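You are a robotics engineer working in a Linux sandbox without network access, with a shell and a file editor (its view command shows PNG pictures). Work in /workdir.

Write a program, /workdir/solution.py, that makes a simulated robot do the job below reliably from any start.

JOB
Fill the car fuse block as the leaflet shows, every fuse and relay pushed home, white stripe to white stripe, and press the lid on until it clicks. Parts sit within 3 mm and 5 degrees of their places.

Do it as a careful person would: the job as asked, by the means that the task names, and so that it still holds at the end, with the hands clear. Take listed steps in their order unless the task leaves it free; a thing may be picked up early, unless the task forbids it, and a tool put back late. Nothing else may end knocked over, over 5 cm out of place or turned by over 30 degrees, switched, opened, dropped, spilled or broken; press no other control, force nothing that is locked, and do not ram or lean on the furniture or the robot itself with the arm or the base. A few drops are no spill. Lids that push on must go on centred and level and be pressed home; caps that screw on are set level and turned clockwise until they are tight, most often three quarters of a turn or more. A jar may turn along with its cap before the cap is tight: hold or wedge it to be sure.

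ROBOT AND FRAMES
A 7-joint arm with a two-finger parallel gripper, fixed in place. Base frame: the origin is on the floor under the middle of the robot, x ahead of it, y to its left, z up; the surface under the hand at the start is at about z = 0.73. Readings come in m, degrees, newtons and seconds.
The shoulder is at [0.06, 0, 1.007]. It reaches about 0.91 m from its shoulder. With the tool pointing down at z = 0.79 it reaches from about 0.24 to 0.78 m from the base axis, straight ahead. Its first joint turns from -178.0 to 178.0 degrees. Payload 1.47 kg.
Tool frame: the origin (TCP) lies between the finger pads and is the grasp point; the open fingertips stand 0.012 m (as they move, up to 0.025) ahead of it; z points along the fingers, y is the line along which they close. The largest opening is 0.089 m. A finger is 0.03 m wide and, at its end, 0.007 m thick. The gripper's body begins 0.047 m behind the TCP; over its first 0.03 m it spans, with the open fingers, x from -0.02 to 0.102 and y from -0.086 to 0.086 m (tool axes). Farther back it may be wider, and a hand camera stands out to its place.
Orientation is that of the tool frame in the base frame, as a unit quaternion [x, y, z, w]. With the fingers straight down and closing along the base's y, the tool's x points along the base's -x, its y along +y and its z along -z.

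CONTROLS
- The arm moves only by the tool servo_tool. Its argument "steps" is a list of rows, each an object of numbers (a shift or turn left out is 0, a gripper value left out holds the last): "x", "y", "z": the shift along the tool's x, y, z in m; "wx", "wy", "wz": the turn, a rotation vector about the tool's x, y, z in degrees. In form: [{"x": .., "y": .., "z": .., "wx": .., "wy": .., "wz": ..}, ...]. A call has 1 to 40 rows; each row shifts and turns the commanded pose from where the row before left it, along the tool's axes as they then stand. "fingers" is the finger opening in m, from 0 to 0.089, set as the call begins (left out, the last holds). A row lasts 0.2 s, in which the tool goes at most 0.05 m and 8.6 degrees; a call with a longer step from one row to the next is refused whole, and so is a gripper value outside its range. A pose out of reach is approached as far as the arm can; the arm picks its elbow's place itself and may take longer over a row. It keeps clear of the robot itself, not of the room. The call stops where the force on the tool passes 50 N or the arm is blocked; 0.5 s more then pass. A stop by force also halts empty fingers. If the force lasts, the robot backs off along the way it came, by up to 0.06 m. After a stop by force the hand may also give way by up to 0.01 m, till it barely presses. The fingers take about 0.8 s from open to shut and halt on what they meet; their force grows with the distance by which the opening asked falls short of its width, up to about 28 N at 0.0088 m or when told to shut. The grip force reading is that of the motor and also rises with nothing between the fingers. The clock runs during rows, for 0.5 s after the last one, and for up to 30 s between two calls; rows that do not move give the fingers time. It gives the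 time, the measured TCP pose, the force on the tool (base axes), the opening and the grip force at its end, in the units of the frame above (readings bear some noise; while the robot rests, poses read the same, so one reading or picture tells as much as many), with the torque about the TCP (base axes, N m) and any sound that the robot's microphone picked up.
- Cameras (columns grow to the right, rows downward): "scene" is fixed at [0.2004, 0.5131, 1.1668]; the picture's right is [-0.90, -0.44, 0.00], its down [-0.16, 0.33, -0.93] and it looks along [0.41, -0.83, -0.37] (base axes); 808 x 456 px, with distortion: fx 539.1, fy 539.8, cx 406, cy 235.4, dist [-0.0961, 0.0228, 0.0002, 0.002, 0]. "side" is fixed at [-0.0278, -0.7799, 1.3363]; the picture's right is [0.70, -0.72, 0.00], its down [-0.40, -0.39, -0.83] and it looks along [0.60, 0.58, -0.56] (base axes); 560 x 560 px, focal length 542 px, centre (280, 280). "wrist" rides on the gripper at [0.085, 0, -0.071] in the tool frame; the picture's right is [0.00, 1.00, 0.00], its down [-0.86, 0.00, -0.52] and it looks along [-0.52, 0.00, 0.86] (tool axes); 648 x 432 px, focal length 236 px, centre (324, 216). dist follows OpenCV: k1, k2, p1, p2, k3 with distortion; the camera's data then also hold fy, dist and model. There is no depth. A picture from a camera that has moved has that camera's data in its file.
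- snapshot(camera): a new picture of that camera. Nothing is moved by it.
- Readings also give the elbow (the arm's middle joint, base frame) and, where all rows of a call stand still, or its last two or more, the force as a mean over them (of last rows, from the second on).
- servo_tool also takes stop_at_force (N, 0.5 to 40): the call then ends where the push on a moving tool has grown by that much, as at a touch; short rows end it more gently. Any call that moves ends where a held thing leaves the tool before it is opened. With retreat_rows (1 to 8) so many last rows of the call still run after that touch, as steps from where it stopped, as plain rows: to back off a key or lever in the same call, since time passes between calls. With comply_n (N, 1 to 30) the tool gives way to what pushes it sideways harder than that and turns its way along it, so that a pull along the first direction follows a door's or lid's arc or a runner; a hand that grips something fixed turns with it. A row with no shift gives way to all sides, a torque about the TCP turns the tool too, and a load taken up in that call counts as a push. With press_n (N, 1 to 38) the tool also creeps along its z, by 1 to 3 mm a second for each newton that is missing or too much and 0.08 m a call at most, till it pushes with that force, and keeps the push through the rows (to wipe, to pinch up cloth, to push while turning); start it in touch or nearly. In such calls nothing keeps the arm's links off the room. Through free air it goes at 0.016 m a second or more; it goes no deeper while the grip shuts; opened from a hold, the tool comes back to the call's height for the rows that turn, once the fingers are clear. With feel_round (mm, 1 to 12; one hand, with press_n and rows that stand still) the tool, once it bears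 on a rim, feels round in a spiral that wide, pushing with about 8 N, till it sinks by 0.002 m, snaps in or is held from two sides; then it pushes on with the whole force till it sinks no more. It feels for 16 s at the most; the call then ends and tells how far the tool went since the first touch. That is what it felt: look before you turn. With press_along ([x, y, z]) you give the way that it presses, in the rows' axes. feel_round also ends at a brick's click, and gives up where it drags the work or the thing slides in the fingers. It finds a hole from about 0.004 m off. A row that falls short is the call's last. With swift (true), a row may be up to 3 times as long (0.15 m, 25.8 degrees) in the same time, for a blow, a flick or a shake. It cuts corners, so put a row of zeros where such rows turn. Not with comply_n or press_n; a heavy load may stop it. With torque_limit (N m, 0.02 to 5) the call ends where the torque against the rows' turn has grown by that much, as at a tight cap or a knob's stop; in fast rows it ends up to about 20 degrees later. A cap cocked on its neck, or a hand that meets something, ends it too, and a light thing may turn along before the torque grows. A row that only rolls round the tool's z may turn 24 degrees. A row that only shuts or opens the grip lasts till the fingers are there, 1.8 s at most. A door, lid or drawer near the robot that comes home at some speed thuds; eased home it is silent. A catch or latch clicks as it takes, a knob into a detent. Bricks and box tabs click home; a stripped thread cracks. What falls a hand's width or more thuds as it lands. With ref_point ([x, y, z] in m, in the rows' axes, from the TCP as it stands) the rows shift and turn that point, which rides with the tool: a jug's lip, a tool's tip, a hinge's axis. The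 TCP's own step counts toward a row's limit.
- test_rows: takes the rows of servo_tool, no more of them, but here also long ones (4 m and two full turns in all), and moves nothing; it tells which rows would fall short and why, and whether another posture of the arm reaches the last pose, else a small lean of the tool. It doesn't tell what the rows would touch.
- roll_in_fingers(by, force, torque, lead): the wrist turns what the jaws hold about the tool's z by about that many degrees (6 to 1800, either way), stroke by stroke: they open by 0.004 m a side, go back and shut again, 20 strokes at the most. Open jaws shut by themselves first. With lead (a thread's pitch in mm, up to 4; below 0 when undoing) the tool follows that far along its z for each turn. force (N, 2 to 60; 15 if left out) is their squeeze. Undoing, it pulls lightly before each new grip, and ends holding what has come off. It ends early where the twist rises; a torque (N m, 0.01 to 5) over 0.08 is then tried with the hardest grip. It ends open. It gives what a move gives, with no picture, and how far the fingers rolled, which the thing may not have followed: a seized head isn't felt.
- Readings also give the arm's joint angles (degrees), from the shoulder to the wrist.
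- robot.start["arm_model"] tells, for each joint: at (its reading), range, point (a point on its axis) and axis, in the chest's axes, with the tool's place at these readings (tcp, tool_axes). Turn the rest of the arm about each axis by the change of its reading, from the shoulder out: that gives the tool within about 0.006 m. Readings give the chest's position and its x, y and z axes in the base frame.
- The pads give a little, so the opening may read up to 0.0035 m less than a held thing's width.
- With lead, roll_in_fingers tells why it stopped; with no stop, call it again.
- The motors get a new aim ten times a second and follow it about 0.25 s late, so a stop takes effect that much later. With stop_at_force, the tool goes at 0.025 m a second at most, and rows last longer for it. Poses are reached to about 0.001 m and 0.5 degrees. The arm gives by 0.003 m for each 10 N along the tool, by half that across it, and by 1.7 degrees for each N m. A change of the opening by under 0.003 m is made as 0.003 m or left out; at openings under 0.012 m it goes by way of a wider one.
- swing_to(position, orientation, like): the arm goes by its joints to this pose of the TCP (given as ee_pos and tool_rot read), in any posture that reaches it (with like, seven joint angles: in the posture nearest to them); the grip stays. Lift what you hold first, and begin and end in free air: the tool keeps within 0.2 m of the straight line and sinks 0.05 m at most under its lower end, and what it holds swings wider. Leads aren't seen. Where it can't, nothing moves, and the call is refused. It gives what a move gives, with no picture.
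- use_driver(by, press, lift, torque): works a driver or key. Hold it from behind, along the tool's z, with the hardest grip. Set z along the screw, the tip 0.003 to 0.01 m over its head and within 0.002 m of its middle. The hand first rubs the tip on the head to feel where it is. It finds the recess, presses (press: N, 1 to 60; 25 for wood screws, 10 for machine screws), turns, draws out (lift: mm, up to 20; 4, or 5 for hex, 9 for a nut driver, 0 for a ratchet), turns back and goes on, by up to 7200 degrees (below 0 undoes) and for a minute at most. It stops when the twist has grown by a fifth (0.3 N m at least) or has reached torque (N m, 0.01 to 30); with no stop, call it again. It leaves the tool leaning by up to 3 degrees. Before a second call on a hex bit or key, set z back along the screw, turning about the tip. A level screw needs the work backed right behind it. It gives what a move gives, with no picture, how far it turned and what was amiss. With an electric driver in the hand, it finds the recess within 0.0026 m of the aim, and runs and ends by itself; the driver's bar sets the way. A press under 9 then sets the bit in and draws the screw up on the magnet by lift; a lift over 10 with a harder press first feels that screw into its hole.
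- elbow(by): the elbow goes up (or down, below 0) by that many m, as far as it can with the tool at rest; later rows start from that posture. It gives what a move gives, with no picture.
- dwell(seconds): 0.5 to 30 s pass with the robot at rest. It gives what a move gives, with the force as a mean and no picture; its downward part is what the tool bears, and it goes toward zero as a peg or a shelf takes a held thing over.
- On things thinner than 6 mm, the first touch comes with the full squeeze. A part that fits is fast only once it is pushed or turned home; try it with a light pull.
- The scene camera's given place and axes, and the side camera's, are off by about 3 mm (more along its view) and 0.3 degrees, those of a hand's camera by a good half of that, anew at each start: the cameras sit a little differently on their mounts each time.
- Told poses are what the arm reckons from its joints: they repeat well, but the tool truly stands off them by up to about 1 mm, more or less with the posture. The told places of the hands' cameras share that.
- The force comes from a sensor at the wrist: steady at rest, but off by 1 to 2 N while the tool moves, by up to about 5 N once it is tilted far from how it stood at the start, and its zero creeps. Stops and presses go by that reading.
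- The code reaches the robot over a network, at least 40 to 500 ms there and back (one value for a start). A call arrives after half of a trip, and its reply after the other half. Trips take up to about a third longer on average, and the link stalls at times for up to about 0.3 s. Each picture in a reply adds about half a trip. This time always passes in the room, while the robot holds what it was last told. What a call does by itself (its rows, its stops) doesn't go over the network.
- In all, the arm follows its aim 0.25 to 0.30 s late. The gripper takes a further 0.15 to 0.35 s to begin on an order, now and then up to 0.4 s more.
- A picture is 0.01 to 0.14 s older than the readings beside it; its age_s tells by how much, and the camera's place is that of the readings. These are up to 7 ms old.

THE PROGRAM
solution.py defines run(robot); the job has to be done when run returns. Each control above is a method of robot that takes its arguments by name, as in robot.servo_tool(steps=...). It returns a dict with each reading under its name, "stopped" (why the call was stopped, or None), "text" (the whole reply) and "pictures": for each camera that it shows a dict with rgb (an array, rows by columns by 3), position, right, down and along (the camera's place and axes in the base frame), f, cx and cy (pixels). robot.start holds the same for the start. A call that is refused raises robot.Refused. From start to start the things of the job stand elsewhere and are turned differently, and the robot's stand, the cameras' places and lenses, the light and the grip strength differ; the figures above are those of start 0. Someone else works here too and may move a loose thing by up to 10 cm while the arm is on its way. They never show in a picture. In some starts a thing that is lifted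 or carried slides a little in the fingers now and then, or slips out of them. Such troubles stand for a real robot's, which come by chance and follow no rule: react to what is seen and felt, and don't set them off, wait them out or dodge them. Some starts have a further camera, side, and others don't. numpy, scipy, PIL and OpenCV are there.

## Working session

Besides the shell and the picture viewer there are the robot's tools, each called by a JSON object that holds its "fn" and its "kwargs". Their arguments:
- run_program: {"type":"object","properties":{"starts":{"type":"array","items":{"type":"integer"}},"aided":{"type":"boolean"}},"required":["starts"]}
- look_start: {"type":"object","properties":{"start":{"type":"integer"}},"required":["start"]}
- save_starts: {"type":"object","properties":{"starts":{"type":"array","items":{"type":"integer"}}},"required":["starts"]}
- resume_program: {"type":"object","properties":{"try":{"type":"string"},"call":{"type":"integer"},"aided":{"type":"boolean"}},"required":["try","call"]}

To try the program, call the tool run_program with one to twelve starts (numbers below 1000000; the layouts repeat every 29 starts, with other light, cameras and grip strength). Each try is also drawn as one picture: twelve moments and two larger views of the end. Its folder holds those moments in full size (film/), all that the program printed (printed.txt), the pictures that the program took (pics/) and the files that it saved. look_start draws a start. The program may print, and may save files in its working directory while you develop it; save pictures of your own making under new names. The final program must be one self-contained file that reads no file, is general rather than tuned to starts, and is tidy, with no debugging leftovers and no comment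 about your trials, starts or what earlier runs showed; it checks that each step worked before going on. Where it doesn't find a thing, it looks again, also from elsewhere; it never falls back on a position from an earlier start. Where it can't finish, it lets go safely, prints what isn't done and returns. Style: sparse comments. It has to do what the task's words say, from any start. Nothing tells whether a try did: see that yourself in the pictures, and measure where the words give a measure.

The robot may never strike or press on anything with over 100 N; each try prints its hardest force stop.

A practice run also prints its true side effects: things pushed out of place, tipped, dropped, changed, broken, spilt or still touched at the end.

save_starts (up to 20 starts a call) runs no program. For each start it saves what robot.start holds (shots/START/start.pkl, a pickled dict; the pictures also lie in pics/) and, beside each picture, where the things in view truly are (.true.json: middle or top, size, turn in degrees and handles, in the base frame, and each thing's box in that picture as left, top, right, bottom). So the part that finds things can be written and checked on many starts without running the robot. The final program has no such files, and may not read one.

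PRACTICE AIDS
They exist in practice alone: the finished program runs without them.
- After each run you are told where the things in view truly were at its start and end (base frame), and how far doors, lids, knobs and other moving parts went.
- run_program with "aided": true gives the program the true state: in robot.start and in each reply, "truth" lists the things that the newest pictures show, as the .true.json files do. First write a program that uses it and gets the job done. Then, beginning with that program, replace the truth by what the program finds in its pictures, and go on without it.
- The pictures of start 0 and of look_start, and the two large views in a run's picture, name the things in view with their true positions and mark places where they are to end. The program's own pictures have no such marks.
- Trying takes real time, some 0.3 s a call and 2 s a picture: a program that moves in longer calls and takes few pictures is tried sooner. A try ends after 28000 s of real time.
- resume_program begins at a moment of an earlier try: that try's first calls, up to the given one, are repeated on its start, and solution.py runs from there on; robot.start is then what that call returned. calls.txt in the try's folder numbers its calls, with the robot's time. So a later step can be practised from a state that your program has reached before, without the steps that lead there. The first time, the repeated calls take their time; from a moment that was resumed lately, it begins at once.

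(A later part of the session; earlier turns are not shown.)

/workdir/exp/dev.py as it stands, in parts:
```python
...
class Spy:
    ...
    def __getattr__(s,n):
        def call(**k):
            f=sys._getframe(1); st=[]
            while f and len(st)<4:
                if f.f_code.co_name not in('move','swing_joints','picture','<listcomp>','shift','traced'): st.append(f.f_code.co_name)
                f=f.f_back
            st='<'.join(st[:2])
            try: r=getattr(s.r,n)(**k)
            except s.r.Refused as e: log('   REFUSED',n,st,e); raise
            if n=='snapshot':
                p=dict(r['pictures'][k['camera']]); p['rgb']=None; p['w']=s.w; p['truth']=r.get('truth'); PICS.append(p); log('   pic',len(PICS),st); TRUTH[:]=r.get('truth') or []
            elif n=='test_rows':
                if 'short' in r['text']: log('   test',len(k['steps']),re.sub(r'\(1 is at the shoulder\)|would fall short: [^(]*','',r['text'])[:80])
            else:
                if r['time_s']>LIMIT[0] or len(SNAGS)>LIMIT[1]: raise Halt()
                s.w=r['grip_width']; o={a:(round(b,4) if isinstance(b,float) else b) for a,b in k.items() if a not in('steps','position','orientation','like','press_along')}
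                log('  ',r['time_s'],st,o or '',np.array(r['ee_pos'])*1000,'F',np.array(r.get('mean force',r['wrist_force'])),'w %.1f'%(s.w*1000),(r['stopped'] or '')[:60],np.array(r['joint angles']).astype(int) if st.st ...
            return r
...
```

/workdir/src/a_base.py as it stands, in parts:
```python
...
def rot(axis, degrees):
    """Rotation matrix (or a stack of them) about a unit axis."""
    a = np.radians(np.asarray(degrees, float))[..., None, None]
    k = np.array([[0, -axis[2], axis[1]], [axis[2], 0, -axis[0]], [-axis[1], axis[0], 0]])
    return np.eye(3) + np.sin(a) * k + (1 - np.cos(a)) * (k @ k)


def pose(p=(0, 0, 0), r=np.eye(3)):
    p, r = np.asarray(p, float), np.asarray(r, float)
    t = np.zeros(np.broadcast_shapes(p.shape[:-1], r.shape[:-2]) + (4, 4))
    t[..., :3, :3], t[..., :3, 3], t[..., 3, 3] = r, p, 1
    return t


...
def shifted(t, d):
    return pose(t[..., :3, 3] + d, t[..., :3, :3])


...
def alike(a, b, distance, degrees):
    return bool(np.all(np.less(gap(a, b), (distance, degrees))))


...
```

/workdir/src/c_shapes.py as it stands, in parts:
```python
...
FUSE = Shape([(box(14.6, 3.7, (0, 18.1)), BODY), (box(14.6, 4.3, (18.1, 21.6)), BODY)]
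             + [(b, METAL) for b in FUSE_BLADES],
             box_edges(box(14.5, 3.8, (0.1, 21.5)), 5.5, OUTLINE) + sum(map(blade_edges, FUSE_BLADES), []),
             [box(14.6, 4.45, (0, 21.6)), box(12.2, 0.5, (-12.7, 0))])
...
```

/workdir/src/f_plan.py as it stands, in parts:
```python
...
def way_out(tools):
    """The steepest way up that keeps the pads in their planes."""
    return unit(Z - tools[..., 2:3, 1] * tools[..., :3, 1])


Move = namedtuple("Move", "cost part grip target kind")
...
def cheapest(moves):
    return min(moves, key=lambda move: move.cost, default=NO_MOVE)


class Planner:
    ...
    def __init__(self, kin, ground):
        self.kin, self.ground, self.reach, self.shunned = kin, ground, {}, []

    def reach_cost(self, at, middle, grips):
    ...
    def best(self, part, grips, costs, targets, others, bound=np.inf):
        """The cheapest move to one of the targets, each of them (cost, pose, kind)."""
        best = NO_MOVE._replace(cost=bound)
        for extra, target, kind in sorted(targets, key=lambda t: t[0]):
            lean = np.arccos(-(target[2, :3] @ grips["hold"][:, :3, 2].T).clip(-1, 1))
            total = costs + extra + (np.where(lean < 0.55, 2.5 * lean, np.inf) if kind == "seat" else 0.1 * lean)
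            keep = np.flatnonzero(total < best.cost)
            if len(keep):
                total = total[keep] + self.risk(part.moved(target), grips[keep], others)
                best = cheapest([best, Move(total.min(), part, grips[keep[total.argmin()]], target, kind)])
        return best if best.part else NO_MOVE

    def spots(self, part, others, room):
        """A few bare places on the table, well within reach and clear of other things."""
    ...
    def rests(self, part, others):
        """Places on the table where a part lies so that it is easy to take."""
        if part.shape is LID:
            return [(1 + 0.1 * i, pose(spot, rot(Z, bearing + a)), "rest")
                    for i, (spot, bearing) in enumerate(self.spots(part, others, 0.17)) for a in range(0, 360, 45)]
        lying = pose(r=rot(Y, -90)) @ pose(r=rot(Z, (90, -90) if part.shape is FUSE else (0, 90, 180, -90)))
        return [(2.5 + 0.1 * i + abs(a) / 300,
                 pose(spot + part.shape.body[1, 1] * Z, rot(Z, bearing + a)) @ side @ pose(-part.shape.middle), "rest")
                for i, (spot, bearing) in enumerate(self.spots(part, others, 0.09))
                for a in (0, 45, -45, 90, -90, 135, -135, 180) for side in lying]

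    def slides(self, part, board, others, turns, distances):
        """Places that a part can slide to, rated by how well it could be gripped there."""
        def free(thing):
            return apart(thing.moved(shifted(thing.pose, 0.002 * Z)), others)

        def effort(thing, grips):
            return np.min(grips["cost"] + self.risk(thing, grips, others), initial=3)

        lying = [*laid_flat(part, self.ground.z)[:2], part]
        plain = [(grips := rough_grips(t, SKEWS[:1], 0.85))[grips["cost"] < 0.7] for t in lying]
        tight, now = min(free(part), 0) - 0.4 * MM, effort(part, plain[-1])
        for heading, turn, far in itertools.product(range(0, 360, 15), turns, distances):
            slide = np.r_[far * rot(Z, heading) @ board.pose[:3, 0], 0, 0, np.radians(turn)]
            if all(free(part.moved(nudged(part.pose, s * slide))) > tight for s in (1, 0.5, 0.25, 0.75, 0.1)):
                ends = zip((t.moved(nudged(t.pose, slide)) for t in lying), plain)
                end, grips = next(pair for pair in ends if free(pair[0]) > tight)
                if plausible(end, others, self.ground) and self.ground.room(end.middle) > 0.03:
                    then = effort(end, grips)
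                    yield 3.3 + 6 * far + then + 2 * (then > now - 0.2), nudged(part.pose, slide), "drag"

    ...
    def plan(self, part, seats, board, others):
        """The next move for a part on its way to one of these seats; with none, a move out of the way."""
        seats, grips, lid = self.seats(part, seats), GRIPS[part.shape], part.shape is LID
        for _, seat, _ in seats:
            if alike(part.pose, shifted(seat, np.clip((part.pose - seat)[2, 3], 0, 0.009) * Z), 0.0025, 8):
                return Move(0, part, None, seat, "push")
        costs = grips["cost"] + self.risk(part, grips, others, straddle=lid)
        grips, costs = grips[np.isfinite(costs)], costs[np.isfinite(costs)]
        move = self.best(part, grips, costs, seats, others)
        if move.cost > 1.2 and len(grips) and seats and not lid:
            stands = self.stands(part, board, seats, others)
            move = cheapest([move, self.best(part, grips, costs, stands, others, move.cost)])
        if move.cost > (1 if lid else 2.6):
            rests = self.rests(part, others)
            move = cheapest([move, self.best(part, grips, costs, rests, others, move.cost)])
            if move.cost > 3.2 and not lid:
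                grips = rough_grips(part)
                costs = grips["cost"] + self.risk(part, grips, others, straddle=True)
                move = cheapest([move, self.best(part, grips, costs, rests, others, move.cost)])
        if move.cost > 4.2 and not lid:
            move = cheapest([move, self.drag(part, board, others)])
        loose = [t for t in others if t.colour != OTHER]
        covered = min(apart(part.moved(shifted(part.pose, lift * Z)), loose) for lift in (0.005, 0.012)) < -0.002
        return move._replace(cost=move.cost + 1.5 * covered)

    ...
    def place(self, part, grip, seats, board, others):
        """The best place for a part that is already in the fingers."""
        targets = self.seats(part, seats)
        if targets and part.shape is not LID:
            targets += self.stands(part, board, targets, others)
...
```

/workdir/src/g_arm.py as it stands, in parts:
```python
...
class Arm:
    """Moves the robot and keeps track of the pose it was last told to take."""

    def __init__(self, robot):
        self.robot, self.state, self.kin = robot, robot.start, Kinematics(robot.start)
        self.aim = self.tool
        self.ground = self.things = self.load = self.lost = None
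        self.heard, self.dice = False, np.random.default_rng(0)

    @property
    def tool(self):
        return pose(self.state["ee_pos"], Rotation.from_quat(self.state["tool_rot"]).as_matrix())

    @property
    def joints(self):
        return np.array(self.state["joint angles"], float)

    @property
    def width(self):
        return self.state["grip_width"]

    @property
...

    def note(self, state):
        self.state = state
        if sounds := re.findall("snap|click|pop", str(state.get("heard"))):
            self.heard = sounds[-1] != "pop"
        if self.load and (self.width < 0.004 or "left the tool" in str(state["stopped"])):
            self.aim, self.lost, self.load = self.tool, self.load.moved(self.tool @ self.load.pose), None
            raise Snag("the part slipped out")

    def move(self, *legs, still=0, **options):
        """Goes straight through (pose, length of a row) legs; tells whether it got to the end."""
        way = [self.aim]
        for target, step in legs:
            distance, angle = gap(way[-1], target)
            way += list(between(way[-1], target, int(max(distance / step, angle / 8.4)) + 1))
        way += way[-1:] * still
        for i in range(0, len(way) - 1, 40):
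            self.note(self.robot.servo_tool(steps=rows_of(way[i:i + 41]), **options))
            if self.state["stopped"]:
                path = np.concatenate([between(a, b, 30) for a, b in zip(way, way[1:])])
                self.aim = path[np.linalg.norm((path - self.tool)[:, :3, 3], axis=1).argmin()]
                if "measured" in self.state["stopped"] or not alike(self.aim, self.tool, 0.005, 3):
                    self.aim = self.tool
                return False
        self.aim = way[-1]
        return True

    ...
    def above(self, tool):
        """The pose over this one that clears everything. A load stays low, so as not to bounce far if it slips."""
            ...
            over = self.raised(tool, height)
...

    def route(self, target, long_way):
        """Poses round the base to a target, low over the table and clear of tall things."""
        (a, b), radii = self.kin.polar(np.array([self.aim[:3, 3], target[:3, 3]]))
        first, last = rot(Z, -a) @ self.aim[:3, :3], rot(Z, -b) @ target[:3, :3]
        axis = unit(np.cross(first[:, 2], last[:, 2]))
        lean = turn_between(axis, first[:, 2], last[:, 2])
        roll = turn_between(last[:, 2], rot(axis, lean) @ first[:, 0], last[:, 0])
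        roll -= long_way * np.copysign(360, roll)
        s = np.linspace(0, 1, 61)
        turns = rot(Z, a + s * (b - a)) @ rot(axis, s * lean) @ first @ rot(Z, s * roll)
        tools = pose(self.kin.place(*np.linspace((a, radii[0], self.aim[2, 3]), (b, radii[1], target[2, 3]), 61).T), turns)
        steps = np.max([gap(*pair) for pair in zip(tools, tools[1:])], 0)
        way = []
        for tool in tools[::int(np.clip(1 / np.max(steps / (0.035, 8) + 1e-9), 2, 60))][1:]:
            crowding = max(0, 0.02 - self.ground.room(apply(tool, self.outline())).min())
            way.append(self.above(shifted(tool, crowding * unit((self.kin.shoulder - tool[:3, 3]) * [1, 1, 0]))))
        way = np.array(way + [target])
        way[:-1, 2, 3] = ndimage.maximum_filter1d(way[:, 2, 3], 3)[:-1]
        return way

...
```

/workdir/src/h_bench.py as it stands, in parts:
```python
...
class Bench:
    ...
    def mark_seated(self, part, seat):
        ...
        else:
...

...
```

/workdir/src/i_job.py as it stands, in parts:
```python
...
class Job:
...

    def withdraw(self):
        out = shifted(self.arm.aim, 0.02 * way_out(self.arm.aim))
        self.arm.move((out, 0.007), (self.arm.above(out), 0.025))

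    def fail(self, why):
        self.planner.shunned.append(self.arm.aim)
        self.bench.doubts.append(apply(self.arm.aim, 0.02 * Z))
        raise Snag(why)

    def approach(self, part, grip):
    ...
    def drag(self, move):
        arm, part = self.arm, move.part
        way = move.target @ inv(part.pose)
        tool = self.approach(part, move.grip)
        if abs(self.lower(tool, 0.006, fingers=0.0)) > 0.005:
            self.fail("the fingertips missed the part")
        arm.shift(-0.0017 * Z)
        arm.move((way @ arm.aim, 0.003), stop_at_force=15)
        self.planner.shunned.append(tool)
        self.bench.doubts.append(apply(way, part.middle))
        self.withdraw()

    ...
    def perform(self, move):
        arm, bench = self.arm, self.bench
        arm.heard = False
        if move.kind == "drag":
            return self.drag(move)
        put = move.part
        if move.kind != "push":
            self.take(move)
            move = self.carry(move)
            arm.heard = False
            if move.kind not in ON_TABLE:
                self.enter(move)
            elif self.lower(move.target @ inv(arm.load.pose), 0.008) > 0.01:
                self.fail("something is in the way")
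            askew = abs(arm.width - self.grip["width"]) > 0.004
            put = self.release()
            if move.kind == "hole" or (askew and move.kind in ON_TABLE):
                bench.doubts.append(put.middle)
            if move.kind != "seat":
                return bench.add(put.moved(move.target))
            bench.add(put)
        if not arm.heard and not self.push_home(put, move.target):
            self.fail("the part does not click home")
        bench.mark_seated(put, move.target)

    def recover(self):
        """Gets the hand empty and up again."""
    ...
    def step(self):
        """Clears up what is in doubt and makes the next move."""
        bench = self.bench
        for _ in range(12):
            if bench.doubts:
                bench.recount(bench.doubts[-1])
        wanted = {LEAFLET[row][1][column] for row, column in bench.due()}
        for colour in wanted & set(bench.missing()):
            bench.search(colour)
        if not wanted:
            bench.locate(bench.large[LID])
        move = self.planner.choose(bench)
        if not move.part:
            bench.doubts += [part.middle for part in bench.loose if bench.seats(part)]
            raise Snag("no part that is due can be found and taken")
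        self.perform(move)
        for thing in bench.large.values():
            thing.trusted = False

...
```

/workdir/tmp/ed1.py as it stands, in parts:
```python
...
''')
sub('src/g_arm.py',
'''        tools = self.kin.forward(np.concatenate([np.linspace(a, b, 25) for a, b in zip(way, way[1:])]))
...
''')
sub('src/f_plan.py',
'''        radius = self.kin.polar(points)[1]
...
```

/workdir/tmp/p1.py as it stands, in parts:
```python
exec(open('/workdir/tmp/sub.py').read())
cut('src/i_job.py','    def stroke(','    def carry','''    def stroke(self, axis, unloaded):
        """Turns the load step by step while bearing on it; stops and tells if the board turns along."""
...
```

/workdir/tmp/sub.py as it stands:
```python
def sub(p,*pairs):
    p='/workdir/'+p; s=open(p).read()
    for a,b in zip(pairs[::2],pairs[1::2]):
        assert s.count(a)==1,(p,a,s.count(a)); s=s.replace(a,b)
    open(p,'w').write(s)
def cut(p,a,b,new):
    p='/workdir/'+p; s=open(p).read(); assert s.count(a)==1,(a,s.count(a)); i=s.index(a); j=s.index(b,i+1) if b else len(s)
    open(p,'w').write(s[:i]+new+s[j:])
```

```bash
cd /workdir && grep -nE "125[0-7]\.[0-9]" runs/036_start23/calls.txt | cut -c1-400; cat src/b_kin.py
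```

```text
686:686 1250.4 s servo_tool
687:687 1252.3 s servo_tool
688:688 1253.4 s servo_tool
689:689 1253.6 s test_rows
690:690 1256.5 s servo_tool
691:691 1257.4 s servo_tool


# ---------------------------------------------------------------- kinematics

POST = np.array([-0.11, 0.17])  # the upright on the robot's own stand


class Kinematics:
    """Forward and closed-form inverse kinematics from the robot's own arm model."""

    def __init__(self, start):
        model = start["arm_model"]
        chest = pose(start["chest position"], np.array(start["chest axes"]).T)
        self.low, self.high = np.array(model["range"]).T
        self.axes = unit(np.array(model["axis"]) @ chest[:3, :3].T)
        self.points = apply(chest, model["point"])
        self.tool = chest @ pose(model["tcp"], np.array(model["tool_axes"]).T)
        back = self.links(-np.array(model["at"]))
        self.axes = np.array([t[:3, :3] @ a for t, a in zip(back, self.axes)])
        self.points = np.array([apply(t, p) for t, p in zip(back, self.points)])
        self.tool = back[-1] @ self.tool
        self.shoulder = self.points[1]

    def joint(self, i, q):
        r = rot(self.axes[i], q)
        return pose(self.points[i] - r @ self.points[i], r)

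    def links(self, q):
        return list(itertools.accumulate((self.joint(i, q[..., i]) for i in range(7)), np.matmul))

    def forward(self, q):
        return self.links(q)[-1] @ self.tool

    def two_turns(self, i, a, b, sign):
        """Angles of the crossed joints i and i + 1 that take the direction a to b."""
        u, v = self.axes[i], self.axes[i + 1]
        along_u, along_v = b @ u, a @ v
        rest = 1 - along_u ** 2 - along_v ** 2
        across = sign * np.sqrt(np.where(rest < -1e-4, np.nan, np.abs(rest)))
        mid = along_u[..., None] * u + along_v[..., None] * v + across[..., None] * np.cross(u, v)
        return turn_between(u, mid, b), turn_between(v, a, mid)

    def inverse(self, tools, last=np.arange(-170.0, 171, 5)):
        """Postures (tools, choices, 7) for angles of the last joint; NaN where there is none."""
        q7 = np.broadcast_to(last, (len(tools), np.shape(last)[-1]))[..., None, None]
        hand = (tools @ inv(self.tool))[:, None, None, None] @ self.joint(6, -q7)
        elbow, wrist, axis = self.points[3], self.points[5], self.axes[3]
        seen = apply_all(inv(hand), self.shoulder[None])[..., 0, :] - wrist
        upper, fore = self.shoulder - elbow, wrist - elbow
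        cos = (upper @ upper + fore @ fore - (seen ** 2).sum(-1)) / (2 * np.linalg.norm(upper) * np.linalg.norm(fore))
        q4 = (turn_between(axis, fore, upper) % 360) - np.degrees(np.arccos(np.where(np.abs(cos) > 1, np.nan, cos)))
        bent = rot(axis, -q4) @ upper - fore
        q5, q6 = self.two_turns(4, unit(seen), unit(bent), np.array([[1], [-1]]))
        r = hand[..., :3, :3] @ rot(self.axes[5], -q6) @ rot(self.axes[4], -q5) @ rot(axis, -q4)
        aim = r @ self.axes[2]
        q1, q2 = self.two_turns(0, np.broadcast_to(self.axes[2], aim.shape), aim, np.array([1, -1]))
        left = rot(self.axes[1], -q2) @ rot(self.axes[0], -q1) @ r
        q3 = turn_between(self.axes[2], self.axes[1], left @ self.axes[1])
        return np.stack(np.broadcast_arrays(q1, q2, q3, q4, q5, q6, q7), -1).reshape(len(tools), -1, 7)

    def leeway(self, q):
        """For each posture, the elbow's height over the shoulder and how near the arm comes to the post."""
        r = rot(self.axes[0], q[:, 0]) @ rot(self.axes[1], q[:, 1]) @ rot(self.axes[2], q[:, 2])
        upper = r @ (self.points[3] - self.shoulder)
        fore = r @ rot(self.axes[3], q[:, 3]) @ (self.points[5] - self.points[3])
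        arm = self.shoulder + np.array([0.75 * upper] + [upper + s * fore for s in np.linspace(0, 1, 7)])
        return upper[:, 2], np.linalg.norm(arm[..., :2] - POST, axis=-1).min(0)

    def strain(self, q):
        """How awkward each posture is: near a limit or the post, stretched, twisted or with a low elbow."""
        room = np.minimum(q - self.low, self.high - q).min(-1)
        elbow, post = self.leeway(q)
        return (np.exp(-room / 4) + 0.6 * np.exp((30 - q[:, 3]) / 6) + 0.1 * np.exp(-(q[:, 5] / 12) ** 2)
                + (q[:, 2] / 200) ** 2 + (q[:, 4] / 220) ** 4 + 0.3 * np.exp(-(elbow + 0.03) / 0.03)
                + np.exp((0.09 - post) / 0.01))

    def postures(self, tools, near=None):
        """The most comfortable posture for each pose and its cost, which is infinite out of reach."""
        choices = self.inverse(tools)
        valid = (np.minimum(choices - self.low, self.high - choices).min(-1) > 3) & (choices[..., 3] > 30)
        cost = np.full(valid.shape, np.inf)
        cost[valid] = self.strain(choices[valid])
        if near is not None:
            cost[valid] += np.abs(choices[valid] - near).sum(-1) / 8000
        best = np.arange(len(tools)), cost.argmin(1)
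        return choices[best], cost[best]

    def polar(self, points):
        d = points - self.shoulder
        return np.degrees(np.arctan2(d[..., 1], d[..., 0])), np.hypot(d[..., 0], d[..., 1])

    def place(self, bearing, radius, z):
        a = np.radians(bearing)
        x, y = self.shoulder[0] + radius * np.cos(a), self.shoulder[1] + radius * np.sin(a)
        return np.stack(np.broadcast_arrays(x, y, z), -1)
```

```bash
cd /workdir && cat > exp/e12.py <<'EOF'
def run(robot):
    def show(r): print([l for l in r['text'].split('\n') if not l.startswith(('chest','elbow','moment','grip','wrist'))], 'STOPPED', r['stopped'], [k for k in r if k not in robot.start])
    show(robot.servo_tool(steps=[dict(x=-0.04)]*12))
    show(robot.servo_tool(steps=[dict(x=0.02)]*2))
    show(robot.servo_tool(steps=[dict(wz=8)]*40))
    show(robot.servo_tool(steps=[dict(wz=8)]*2))
    show(robot.servo_tool(steps=[dict(z=-.007)]*3+[dict(z=-.02)]*3))
    show(robot.servo_tool(steps=[dict(wz=-8)]*2))
    show(robot.servo_tool(steps=[dict(wz=-8)]*40))
    show(robot.servo_tool(steps=[dict(wz=-8)]*40,stop_at_force=15))
    show(robot.servo_tool(steps=[dict(z=-.007)]*3+[dict(z=-.02)]*3))
    raise SystemExit
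EOF
cp solution.py tmp/solution_prev.py; cp exp/e12.py solution.py
```

```text
(no output)
```

{"fn": "run_program", "kwargs": {"starts": [0], "aided": true}}

```text
start 0: the program ran to its end; ended at 24 s after 9 calls; force stops 0; side effects: none; picture: runs/048_start0/film.png
truly, at the start (base frame, m): car fuse block middle [0.628, -0.282, 0.75], turned -19.0 degrees; green maxi fuse middle [0.739, -0.111, 0.734], turned -134.0 degrees; red maxi fuse middle [0.605, -0.126, 0.743], turned -20.0 degrees; yellow maxi fuse middle [0.579, 0.013, 0.758], turned -151.0 degrees; orange maxi fuse middle [0.491, -0.042, 0.74], turned -31.0 degrees; yellow maxi fuse middle [0.72, 0.079, 0.734], turned -55.0 degrees; orange maxi fuse middle [0.571, 0.09, 0.734], turned 0.0 degrees; blue maxi fuse middle [0.732, -0.015, 0.737], turned 65.0 degrees; green maxi fuse middle [0.499, -0.141, 0.741], turned -17.0 degrees; grey cube relay middle [0.48, -0.091, 0.748], turned 168.0 degrees; black cube relay middle [0.677, -0.165, 0.744], turned -89.0 degrees; black cube relay middle [0.508, 0.052, 0.744], turned -113.0 degrees; purple cube relay middle [0.649, 0.073, 0.744], turned 123.0 degrees; fuse block lid middle [0.484, -0.538, 0.758], turned -15.0 degrees; fuse and relay board middle [0.607, -0.052, 0.742], turned -90.0 degrees
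truly, at the end (base frame, m): car fuse block middle [0.628, -0.282, 0.75], turned -19.0 degrees; green maxi fuse middle [0.739, -0.111, 0.734], turned -134.0 degrees; red maxi fuse middle [0.605, -0.126, 0.743], turned -20.0 degrees; yellow maxi fuse middle [0.579, 0.013, 0.758], turned -151.0 degrees; orange maxi fuse middle [0.491, -0.042, 0.74], turned -31.0 degrees; yellow maxi fuse middle [0.72, 0.079, 0.734], turned -55.0 degrees; orange maxi fuse middle [0.571, 0.09, 0.734], turned 0.0 degrees; blue maxi fuse middle [0.732, -0.015, 0.737], turned 65.0 degrees; green maxi fuse middle [0.499, -0.141, 0.741], turned -17.0 degrees; grey cube relay middle [0.48, -0.091, 0.748], turned 168.0 degrees; black cube relay middle [0.677, -0.165, 0.744], turned -89.0 degrees; black cube relay middle [0.508, 0.052, 0.744], turned -113.0 degrees; purple cube relay middle [0.649, 0.073, 0.744], turned 123.0 degrees; fuse block lid middle [0.484, -0.538, 0.758], turned -15.0 degrees; fuse and relay board middle [0.607, -0.052, 0.742], turned -90.0 degrees; fuse block leaflet middle [0.935, -0.311, 0.863], turned -92.0 degrees
roached as far as the arm can', "joints allow a turn about the tool's z of"]
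['time_s: 8.4', 'ee_pos: [0.6762, -0.1919, 0.9856]', 'tool_rot: [0.34, 0.941, 0.0, 0.001]', 'joint angles: [15.5, 75.4, -107.8, 57.1, 87.0, 112.5, 175.2]', 'out of reach, approached as far as the arm can: row 1 (row 1: joint 7 at its end (1 is at the shoulder); short by 0.0 m and 8.0 degrees)', "joints allow a turn about the tool's z of: [0.0, -350.0]"] STOPPED None ['out of reach, approached as far as the arm can', "joints allow a turn about the tool's z of"]
['time_s: 9.5', 'ee_pos: [0.6762, -0.192, 0.99]', 'tool_rot: [0.34, 0.941, 0.0, 0.002]', 'joint angles: [15.1, 74.9, -107.8, 56.2, 86.8, 112.8, 175.5]', 'out of reach, approached as far as the arm can: row 1 (row 1: joint 7 at its end (1 is at the shoulder); short by 0.003 m and 0.0 degrees)', "joints allow a turn about the tool's z of: [0.0, -350.0]"] STOPPED None ['out of reach, approached as far as the arm can', "joints allow a turn about the tool's z of"]
['time_s: 10.7', 'ee_pos: [0.6758, -0.1921, 0.9895]', 'tool_rot: [0.204, 0.979, 0.001, 0.001]', 'joint angles: [15.0, 75.3, -108.5, 56.4, 87.6, 113.3, 159.2]', "joints allow a turn about the tool's z of: [10.0, -330.0]"] STOPPED None ["joints allow a turn about the tool's z of"]
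['time_s: 19.6', 'ee_pos: [0.676, -0.1918, 0.9893]', 'tool_rot: [0.525, 0.851, 0.0, 0.0]', 'joint angles: [15.5, 73.5, -105.1, 56.1, 84.0, 111.4, -160.6]', "joints allow a turn about the tool's z of: [330.0, -10.0]"] STOPPED None ["joints allow a turn about the tool's z of"]
['time_s: 22.4', 'ee_pos: [0.6753, -0.1938, 0.991]', 'tool_rot: [-0.042, 0.999, 0.0, 0.002]', 'joint angles: [-49.2, 76.4, 110.9, 56.1, -89.9, 114.5, -175.5]', 'out of reach, approached as far as the arm can: row 9 (row 9: joint 7 at its end (1 is at the shoulder); short by 0.0 m and 4.0 degrees)', "joints allow a turn about the tool's z of: [350.0, 0.0]"] STOPPED None ['out of reach, approached as far as the arm can', "joints allow a turn about the tool's z of"]
['time_s: 23.5', 'ee_pos: [0.6751, -0.1917, 0.9931]', 'tool_rot: [-0.04, 0.999, 0.001, 0.0]', 'joint angles: [-48.3, 77.3, 113.2, 55.5, -92.2, 116.2, -175.3]', 'out of reach, approached as far as the arm can: row 1 (row 1: joint 7 at its end (1 is at the shoulder); short by 0.003 m and 0.0 degrees)', "joints allow a turn about the tool's z of: [350.0, 0.0]"] STOPPED None ['out of reach, approached as far as the arm can', "joints allow a turn about the tool's z of"]
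```

```bash
cd /workdir
python3 - <<'EOF'
exec(open('/workdir/tmp/sub.py').read())
sub('src/g_arm.py','''    def note(self, state):''','''    @property
    def fell_short(self):
        return "out of reach" in self.state["text"]

    def note(self, state):''',
'''            if self.state["stopped"]:
                path''','''            if self.fell_short:
                self.aim = self.tool
                return False
            if self.state["stopped"]:
                path''',
'''    def route(self, target, long_way):''','''    def withdraw(self):
        """Backs out along the fingers and rises, in several goes if a joint is at its end."""
        out = shifted(self.aim, 0.02 * way_out(self.aim))
        self.move((out, 0.007), (self.above(out), 0.025))
        for _ in range(8):
            if self.fell_short:
                self.move((self.above(self.aim @ pose(r=rot(Z, -self.joints[6] / 25))), 0.025))

    def route(self, target, long_way):''')
cut('src/i_job.py','    def withdraw(self):','    def fail(self','')
s=open('/workdir/src/i_job.py').read().replace('self.withdraw()','arm.withdraw()'); open('/workdir/src/i_job.py','w').write(s)
sub('exp/dev.py',"if l.startswith(('heard','the tool went'))])","if l.startswith(('heard','the tool went'))],*['FELLSHORT '+l[47:110] for l in r['text'].split('\\n') if l.startswith('out of reach')])")
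EOF
grep -n "withdraw" src/*.py; tmp/G 036_start19 "MOVE|SNAG" 150 | tail -42
```

```text
src/g_arm.py:117:    def withdraw(self):
src/i_job.py:54:        arm.withdraw()
src/i_job.py:195:        arm.withdraw()
src/i_job.py:210:        arm.withdraw()
src/i_job.py:242:            arm.withdraw()
src/i_job.py:248:            arm.withdraw()
817:MOVE drag 4.16 <blue [103.2 605.2 756.4] t180 y83> lean 0,0 w0 g0.00 -> [117.6 601.3 761. ]
822:SNAG the fingertips missed the part
831:MOVE drag 4.25 <blue [103.3 605.2 756.4] t180 y-97> lean 0,0 w0 g0.00 -> [117.8 601.2 761. ]
838:SNAG the fingertips missed the part
847:MOVE drag 4.33 <blue [102.9 605.8 756.4] t180 y83> lean 0,0 w0 g0.00 -> [132.9 605.7 761. ]
852:SNAG the fingertips missed the part
861:MOVE drag 4.56 <blue [103.1 606.5 756.4] t180 y83> lean 0,0 w0 g0.00 -> [132. 598.7 761. ]
868:SNAG the fingertips missed the part
877:MOVE drag 4.67 <yellow [186.1 775.8 738.7] t86 y-84> lean -20,-20 w0 g0.33 -> [175.7 776.2 738.4]
893:MOVE drag 4.72 <blue [103.2 606.3 756.4] t180 y83> lean 0,0 w0 g0.00 -> [116.1 598.7 761. ]
898:SNAG the fingertips missed the part
907:MOVE drag 4.78 <blue [102.9 606.6 756.4] t180 y84> lean 0,0 w0 g0.00 -> [131.9 598.8 761. ]
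912:SNAG the fingertips missed the part
921:MOVE drag 4.83 <yellow [174.6 777.3 739.2] t87 y-88> lean -20,-20 w0 g0.33 -> [149.2 777.5 739. ]
936:MOVE drag 4.95 <blue [103. 606.4 756.4] t180 y83> lean 0,0 w0 g0.00 -> [115.9 598.9 761. ]
943:SNAG the fingertips missed the part
952:MOVE drag 5.01 <blue [102.8 606.5 756.4] t180 y84> lean 0,0 w0 g0.00 -> [127. 599.9 761. ]
957:SNAG the fingertips missed the part
966:MOVE drag 5.05 <yellow [171.9 779.6 738.9] t87 y-83> lean 35,35 w0 g0.58 -> [162. 776.2 738.6]
981:MOVE drag 5.16 <blue [103.2 606.2 756.4] t180 y84> lean 0,0 w0 g0.00 -> [127.3 599.7 761. ]
986:SNAG the fingertips missed the part
995:MOVE drag 5.19 <yellow [160.6 775.8 739.3] t88 y-87> lean -20,-20 w0 g0.33 -> [150.6 772.1 739.1]
1001:SNAG the fingertips missed the part
1017:MOVE drag 5.24 <yellow [236.3 797.3 734.2] t87 y-102> lean 50,50 w0 g0.83 -> [228.2 774.7 734. ]
1035:MOVE slot 1.95 <yellow [222.9 771.1 734.2] t87 y-67> lean 47,-40 w29 g0.45 -> [98.3 572.5 754.4]
1055:MOVE seat 0.20 <yellow [98.3 572.5 759. ] t0 y180> lean 0,0 w9 g0.14 -> [401.7 517.4 770. ]
1083:MOVE drag 5.25 <blue [102.8 606.4 756.4] t180 y84> lean 0,0 w0 g0.00 -> [126.9 599.8 761. ]
1093:SNAG the fingertips missed the part
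1102:MOVE drag 5.48 <blue [103. 606. 756.4] t180 y-96> lean 0,0 w0 g0.00 -> [117.5 602.1 761. ]
1107:SNAG the fingertips missed the part
1116:MOVE drag 5.46 <blue [103. 605.6 756.4] t180 y84> lean 0,0 w0 g0.00 -> [133. 605.5 761. ]
1121:SNAG the fingertips missed the part
1130:MOVE drag 5.72 <blue [102.8 606.1 756.4] t180 y85> lean 0,0 w0 g0.00 -> [126.9 599.6 761. ]
1140:SNAG the fingertips missed the part
1149:MOVE drag 5.75 <blue [103.2 606.2 756.4] t180 y85> lean 0,0 w0 g0.00 -> [127.3 599.7 761. ]
1154:SNAG the fingertips missed the part
1163:MOVE drag 5.85 <blue [103.1 606.1 756.4] t180 y84> lean -50,-50 w0 g0.83 -> [117.6 602.2 761. ]
1173:SNAG the fingertips missed the part
1182:MOVE drag 5.75 <blue [104.3 607.1 756.4] t180 y90> lean -50,-50 w0 g0.83 -> [128.4 600.5 761. ]
1187:SNAG the fingertips missed the part
1202:MOVE drag 5.77 <blue [104.1 607.4 756.4] t180 y-91> lean -50,-50 w0 g0.83 -> [128.2 600.8 761. ]
1213:SNAG the fingertips missed the part
```

```bash
cd /workdir && cat src/c_solids.py; grep -n "class Shape" -A45 src/c_shapes.py | head -120; grep -n "^FUSE\b\|^RELAY\b\|^BOARD\b\|^FUSE =\|^RELAY =" -A7 src/c_shapes.py | head -60
```

```text
def solids(things):
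    """Frames and half sizes of the boxes that these things are made of."""
    frames = [t.pose @ pose(t.shape.solids.mean(1)) for t in things] + [np.zeros((0, 4, 4))]
    halves = [np.diff(t.shape.solids, axis=1)[:, 0] / 2 for t in things] + [np.zeros((0, 3))]
    return np.concatenate(frames), np.concatenate(halves)


def clearance(frames, halves, things, far=0.012):
    """The gap, up to far and below zero in overlap, from each box to the things; by separating axes."""
    others, other_halves = solids(things)
    spans = [(np.abs(f[:, :3, :3]) @ h[..., None])[..., 0] for f, h in ((frames, halves), (others, other_halves))]
    close = True
    for k in range(3):
        close = close & (np.abs(frames[:, None, k, 3] - others[:, k, 3]) < spans[0][:, None, k] + spans[1][:, k] + far)
    i, j = np.nonzero(close)
    between = inv(frames[i]) @ others[j]
    r, t, a, b = between[:, :3, :3], between[:, :3, 3], halves[i], other_halves[j]
    size, p, q = np.abs(r), [1, 2, 0], [2, 0, 1]
    crossed = (np.abs(t[:, q, None] * r[:, p] - t[:, p, None] * r[:, q]) - a[:, p, None] * size[:, q]
               - a[:, q, None] * size[:, p] - b[:, None, p] * size[..., q] - b[:, None, q] * size[..., p] - 1e-6)
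    gaps = np.c_[np.abs(t) - a - (size * b[:, None]).sum(2),
                 np.abs((r * t[..., None]).sum(1)) - b - (size * a[..., None]).sum(1),
                 (crossed / np.sqrt((1 - r ** 2).clip(1e-9))).reshape(-1, 9)]
    least = np.full(len(frames), far)
    np.minimum.at(least, i, gaps.max(1))
    return least


def apart(thing, others, far=0.012):
    return clearance(*solids([thing]), others, far).min()
91:class Shape:
92-    def __init__(self, pieces, edges, solids=None):
93-        self.pieces = pieces
94-        self.edges = np.array(edges)
95-        self.solids = np.array([b for b, _ in pieces] if solids is None else solids)
96-        self.body = self.solids[0]
97-        self.middle = self.body.mean(0)
98-        self.corners = np.vstack([corners(b) for b, _ in pieces])
99-
100-
101-FUSE_BLADES = [box((x - 4, x + 4), 0.4, (-12.4, 0)) for x in (-8.2, 8.2)]
102-FUSE = Shape([(box(14.6, 3.7, (0, 18.1)), BODY), (box(14.6, 4.3, (18.1, 21.6)), BODY)]
103-             + [(b, METAL) for b in FUSE_BLADES],
104-             box_edges(box(14.5, 3.8, (0.1, 21.5)), 5.5, OUTLINE) + sum(map(blade_edges, FUSE_BLADES), []),
105-             [box(14.6, 4.45, (0, 21.6)), box(12.2, 0.5, (-12.7, 0))])
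106-
107-RELAY_PINS = [(0, 8.4, 3.15, 0.4), (8.4, 0, 0.4, 3.15), (-8.4, 0, 0.4, 3.15), (0, -8, 0.4, 3.15)]
108-RELAY_BLADES = [box((x - a, x + a), (y - b, y + b), (-11.5, 0)) for x, y, a, b in RELAY_PINS]
109-RELAY = Shape([(box(14, 14, (0, 25)), BODY), (box(11, (8.5, 12.5), (24, 25.05)), WHITE)]
110-              + [(b, METAL) for b in RELAY_BLADES],
111-              box_edges(box(13.8, 13.8, (0.2, 24.8)), 6.5, OUTLINE) + sum(map(blade_edges, RELAY_BLADES), [])
112-              + mark_edges(0, 10.5, 11, 2, 25, 5, LIGHT),
113-              [box(14, 14, (0, 25)), box(9, (-11, 9), (-12, 0))])
114-
115-COLUMNS = (-63, -21, 21, 63)
116-RELAY_ROW, FUSE_ROWS, BLOCK_TOP, LEDGE = 36.9, (-4.1, -37.2), 40, 33
117-FUSE_BLOCK = Shape(
118-    [(box(85, 59, (0, BLOCK_TOP)), BLOCK), (box(89, 63, (0, LEDGE)), BLOCK), (box(100, 68, (0, 4)), OTHER),
119-     (box((-99, -85), (-8, 43), (0, 27)), OTHER)]
120-    + [(box((x - 10, x + 10), (52.5, 56.5), (39, 40.05)), WHITE) for x in COLUMNS],
121-    mark_edges(0, 0, 85, 59, BLOCK_TOP, 8, PLAIN)
122-    + sum((mark_edges(x, 54.5, 10.2, 2.1, BLOCK_TOP, 3, LIGHT) for x in COLUMNS), [])
123-    + sum((mark_edges(x + dx, y, 5.6, 2.1, BLOCK_TOP, 5, LIGHT)
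124-           for x in COLUMNS for y in FUSE_ROWS for dx in (-8.2, 8.2)), [])
125-    + sum((mark_edges(x + dx, RELAY_ROW + dy, a + 1.6, b + 1.6, BLOCK_TOP, 5, LIGHT)
126-           for x in COLUMNS for dx, dy, a, b in RELAY_PINS), []),
127-    [box(89, 63, (0, BLOCK_TOP)), box(100, 68, (0, 6)), box((-100, -85), (-8, 43), (0, 27))])
128-
129-LID_TOP, HANDLE_TOP = 38, 56
130-LID = Shape([(box(25, 6, (LID_TOP, HANDLE_TOP)), HANDLE), (box(89.5, 63.5, (0, LID_TOP)), TINT)],
131-            box_edges(box(89.5, 63.5, (0, LID_TOP)), 8, DARK) + mark_edges(0, 0, 25, 6, HANDLE_TOP, 2.5, PLAIN))
132-
133-RAILS, SLOTS, HOLE = (-84, -28, 28, 84), (-4, 56), -62
134-RAISED = BOARD_FLOOR, BOARD_TOP = 9, 24
135-BOARD_PIECES = ([(box(85, 107, (0, BOARD_FLOOR)), BASE)]
136-                + [(box((-24, 76), (y - 8.5, y + 8.5), RAISED), RAIL) for y in RAILS]
102:FUSE = Shape([(box(14.6, 3.7, (0, 18.1)), BODY), (box(14.6, 4.3, (18.1, 21.6)), BODY)]
103-             + [(b, METAL) for b in FUSE_BLADES],
104-             box_edges(box(14.5, 3.8, (0.1, 21.5)), 5.5, OUTLINE) + sum(map(blade_edges, FUSE_BLADES), []),
105-             [box(14.6, 4.45, (0, 21.6)), box(12.2, 0.5, (-12.7, 0))])
106-
107-RELAY_PINS = [(0, 8.4, 3.15, 0.4), (8.4, 0, 0.4, 3.15), (-8.4, 0, 0.4, 3.15), (0, -8, 0.4, 3.15)]
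108-RELAY_BLADES = [box((x - a, x + a), (y - b, y + b), (-11.5, 0)) for x, y, a, b in RELAY_PINS]
109:RELAY = Shape([(box(14, 14, (0, 25)), BODY), (box(11, (8.5, 12.5), (24, 25.05)), WHITE)]
110-              + [(b, METAL) for b in RELAY_BLADES],
111-              box_edges(box(13.8, 13.8, (0.2, 24.8)), 6.5, OUTLINE) + sum(map(blade_edges, RELAY_BLADES), [])
112-              + mark_edges(0, 10.5, 11, 2, 25, 5, LIGHT),
113-              [box(14, 14, (0, 25)), box(9, (-11, 9), (-12, 0))])
114-
115-COLUMNS = (-63, -21, 21, 63)
116-RELAY_ROW, FUSE_ROWS, BLOCK_TOP, LEDGE = 36.9, (-4.1, -37.2), 40, 33
--
140:BOARD = Shape(
141-    BOARD_PIECES,
142-    box_edges(box(85, 107, (0, BOARD_FLOOR)), 12, DARK) + mark_edges(HOLE, 0, 18, 102, BOARD_TOP, 10, LIGHT)
143-    + sum((mark_edges(26, y, 50, 8.5, BOARD_TOP, 9, LIGHT) + mark_edges(HOLE, y, 11.6, 11.6, BOARD_TOP, 8, DARK)
144-           for y in RAILS), [])
145-    + sum((mark_edges(x, y, 12.6, 1.1, BOARD_TOP, 9, DARK) for x in SLOTS for y in RAILS), []),
146-    [box(85, 107, (0, 8))] + [b for b, _ in BOARD_PIECES[1:]])
147-
```

```bash
cd /workdir && python3 - <<'EOF'
exec(open('/workdir/tmp/sub.py').read())
cut('src/f_plan.py','        lying = pose(r=rot(Y, -90))','    def slides(','''        sides = pose(r=[*rot(Y, -90) @ rot(Z, (90, -90, 0, 180)), rot(Y, 180)])
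        sides = shifted(sides, (np.abs(sides[:, 2, :3]) @ np.ptp(part.shape.body, axis=0))[:, None] / 2 * Z)
        extras = (0, 0, 0.7, 0.7, 0.7) if part.shape is FUSE else (0, 0, 0, 0, 0.7)
        return [(2.5 + 0.1 * i + abs(a) / 300 + extra,
                 pose(spot, rot(Z, bearing + a)) @ side @ pose(-part.shape.middle), "rest")
                for i, (spot, bearing) in enumerate(self.spots(part, others, 0.09))
                for a in (0, 45, -45, 90, -90, 135, -135, 180) for side, extra in zip(sides, extras)]

''')
sub('src/f_plan.py',
'''        self.kin, self.ground, self.reach, self.shunned = kin, ground, {}, []
''','''        self.kin, self.ground, self.reach, self.shunned, self.tried = kin, ground, {}, [], []

    def weariness(self, part, kind):
        """The cost of doing once more what was already tried at this place."""
        return 0.3 * sum(k == kind and np.linalg.norm(at - part.middle) < 0.015 for k, at in self.tried)
''',
'''            total = costs + extra + (np.where(lean < 0.55, 2.5 * lean, np.inf) if kind == "seat" else 0.1 * lean)
''','''            total = costs + extra + self.weariness(part, kind)
            total += np.where(lean < 0.55, 2.5 * lean, np.inf) if kind == "seat" else 0.1 * lean
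''',
'''        for _, seat, _ in seats:
            if alike(part.pose, shifted(seat, np.clip((part.pose - seat)[2, 3], 0, 0.009) * Z), 0.0025, 8):
                return Move(0, part, None, seat, "push")
''','''        pushes = [Move(2 * self.weariness(part, "push"), part, None, seat, "push") for _, seat, _ in seats
                  if alike(part.pose, shifted(seat, np.clip((part.pose - seat)[2, 3], 0, 0.009) * Z), 0.0025, 8)]
''',
'''        move = self.best(part, grips, costs, seats, others)
        if move.cost > 1.2''','''        move = cheapest([*pushes, self.best(part, grips, costs, seats, others)])
        if move.cost > 1.2''',
'''        if move.cost > 4.2 and not lid:''','''        if move.cost > 4.2 and not lid and part.pose[2, 2] > -0.7:''')
sub('src/i_job.py','''        self.perform(move)
        for thing''','''        self.planner.tried.append((move.kind, move.part.middle))
        self.perform(move)
        for thing''','''        bench.mark_seated(put, move.target)
''','''        bench.mark_seated(put, move.target)
        self.planner.tried.clear()
''')
EOF
cat tmp/t14.py; grep -n "passed its limit" runs/03[2-6]*/log.txt runs/029*/log.txt | sed 's/  */ /g' | cut -c1-170
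```

```text
exec(open('/workdir/tmp/load.py').read())
def lean(T): return int(round(np.degrees(np.arccos(np.clip(-T[2,2],-1,1)))*(1 if T[2,0]>-.01 else -1)))
def bench_of(s):
    kin,g,K,P=scene(s); arm=Arm.__new__(Arm); arm.kin,arm.ground=kin,g
    b=Bench(arm); b.large={t.shape:t for t in K}; b.loose=P; return b,Planner(kin,g)
def work(s):
    b,pl=bench_of(s); log=[]; t0=time.time()
    for it in range(60):
        m=pl.choose(b)
        if not m.part: log.append('FAIL'+str([NAMES[LEAFLET[r][1][c]] for r,c in b.due()])); break
        aside='' if b.seats(m.part) else '*'
        log.append(f"{aside}{NAMES.get(m.part.colour,'lid')[:3]}:{m.kind}{m.cost:.1f}"+(f"({lean(m.part.pose@m.grip['hold'])},{lean(m.target@m.grip['hold'])})" if aside or m.part.shape is LID or m.cost>dict(seat=.6,stand=2,hole=0,slot=2.4,rest=3.7,drag=0)[m.kind] else ''))
        m.part.pose=m.target
        if m.kind in('drag','rest'): m.part.pose=next((t.pose for t in laid_flat(m.part,.73)[:2] if apart(t.moved(shifted(t.pose,.002*Z)),b.things(m.part))>-.0004),m.target)
        if m.kind=='seat': b.mark_seated(m.part,m.target)
        if b.closed: break
    print(s,'%.0fs'%(time.time()-t0),len(log),*[l for l in log if '(' in l or 'FAIL' in l][:18],flush=True)
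if __name__=='__main__' and 't14' in sys.argv[0]:
    from multiprocessing import Pool
    with Pool(2) as pool: pool.map(work,list(map(int,sys.argv[1:] or SETS)),1)
runs/032_start12/log.txt:347: 515.9 bear<push_home [ 578.8 -218.6 815.8] F [-0.6 -0.4 1.3] w 0.0 stopped in row 2: the force on the tool passed its limit at heard: snap
runs/032_start13/log.txt:191: 331.3 bear<push_home [ 544.4 -204.6 820.5] F [-0.4 0.4 2.7] w 0.0 stopped in row 2: the force on the tool passed its limit at heard: snap
runs/032_start14/log.txt:126: 192.5 bear<push_home [ 639.8 -261. 819.7] F [-1.1 0.5 1.5] w 0.0 stopped in row 2: the force on the tool passed its limit at heard: snap
runs/032_start15/log.txt:639: 967.7 bear<push_home [539.2 180.6 816.1] F [-0.2 -0.7 0.9] w 0.0 stopped in row 2: the force on the tool passed its limit at heard: snap
runs/032_start16/log.txt:406: 608.7 bear<push_home [582.3 250.8 815.9] F [-0.4 0.4 1.2] w 0.0 stopped in row 2: the force on the tool passed its limit at heard: snap
runs/033_start14/log.txt:138: 229.1 run<<module> {'stop_at_force': 15} [ 607.2 -113.1 771.6] F [-0.6 0.4 1. ] w 0.0 stopped in row 10: the force on the tool passed its li
runs/036_start21/log.txt:129: 203.7 bear<push_home [248. 532.4 819.4] F [ 0.2 -0.7 1. ] w 0.0 stopped in row 2: the force on the tool passed its limit at heard: snap
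runs/036_start21/log.txt:477: 846.2 drag<perform {'stop_at_force': 15} [ 41.6 650.1 771.8] F [-0.4 0.6 3.8] w 0.0 stopped in row 5: the force on the tool passed its limit
runs/036_start22/log.txt:832: 1338.0 drag<perform {'stop_at_force': 15} [659.9 7.4 772.5] F [0.1 0.1 1.7] w 0.0 stopped in row 5: the force on the tool passed its limit a
runs/036_start26/log.txt:209: 336.9 bear<push_home [312.8 571.5 819.4] F [-0.4 -0.3 1.7] w 0.0 stopped in row 2: the force on the tool passed its limit at heard: snap
runs/036_start26/log.txt:275: 441.6 bear<push_home [318.2 530.8 819.5] F [0.5 0.4 0.3] w 0.0 stopped in row 2: the force on the tool passed its limit at heard: snap
runs/029_start2/log.txt:459: 751.6 lower<drag {'stop_at_force': 3, 'fingers': 0.0} [485.5 365.7 772.4] F [-0.1 0. -0.7] w 0.0 stopped in row 12: the force on the tool pas
runs/029_start3/log.txt:285: 462.6 bear<push_home [642.4 326.3 816. ] F [-0.2 -0.9 0.8] w 0.0 stopped in row 2: the force on the tool passed its limit at heard: snap
runs/029_start4/log.txt:249: 392.4 bear<push_home [641. 235.5 820.1] F [-1. 0.3 0.7] w 0.0 stopped in row 2: the force on the tool passed its limit at heard: snap
runs/029_start7/log.txt:120: 167.8 bear<push_home [706.4 209.9 820.2] F [ 0. -0.6 0.7] w 0.0 stopped in row 2: the force on the tool passed its limit at heard: snap
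runs/029_start7/log.txt:410: 582.0 bear<push_home [655.2 235.3 816.5] F [-0.7 -0.6 0.4] w 0.0 stopped in row 2: the force on the tool passed its limit at heard: snap
runs/029_start8/log.txt:267: 422.5 bear<push_home [ 492.7 -285. 816.3] F [-0.4 0.5 1.3] w 0.0 stopped in row 2: the force on the tool passed its limit at heard: snap
```

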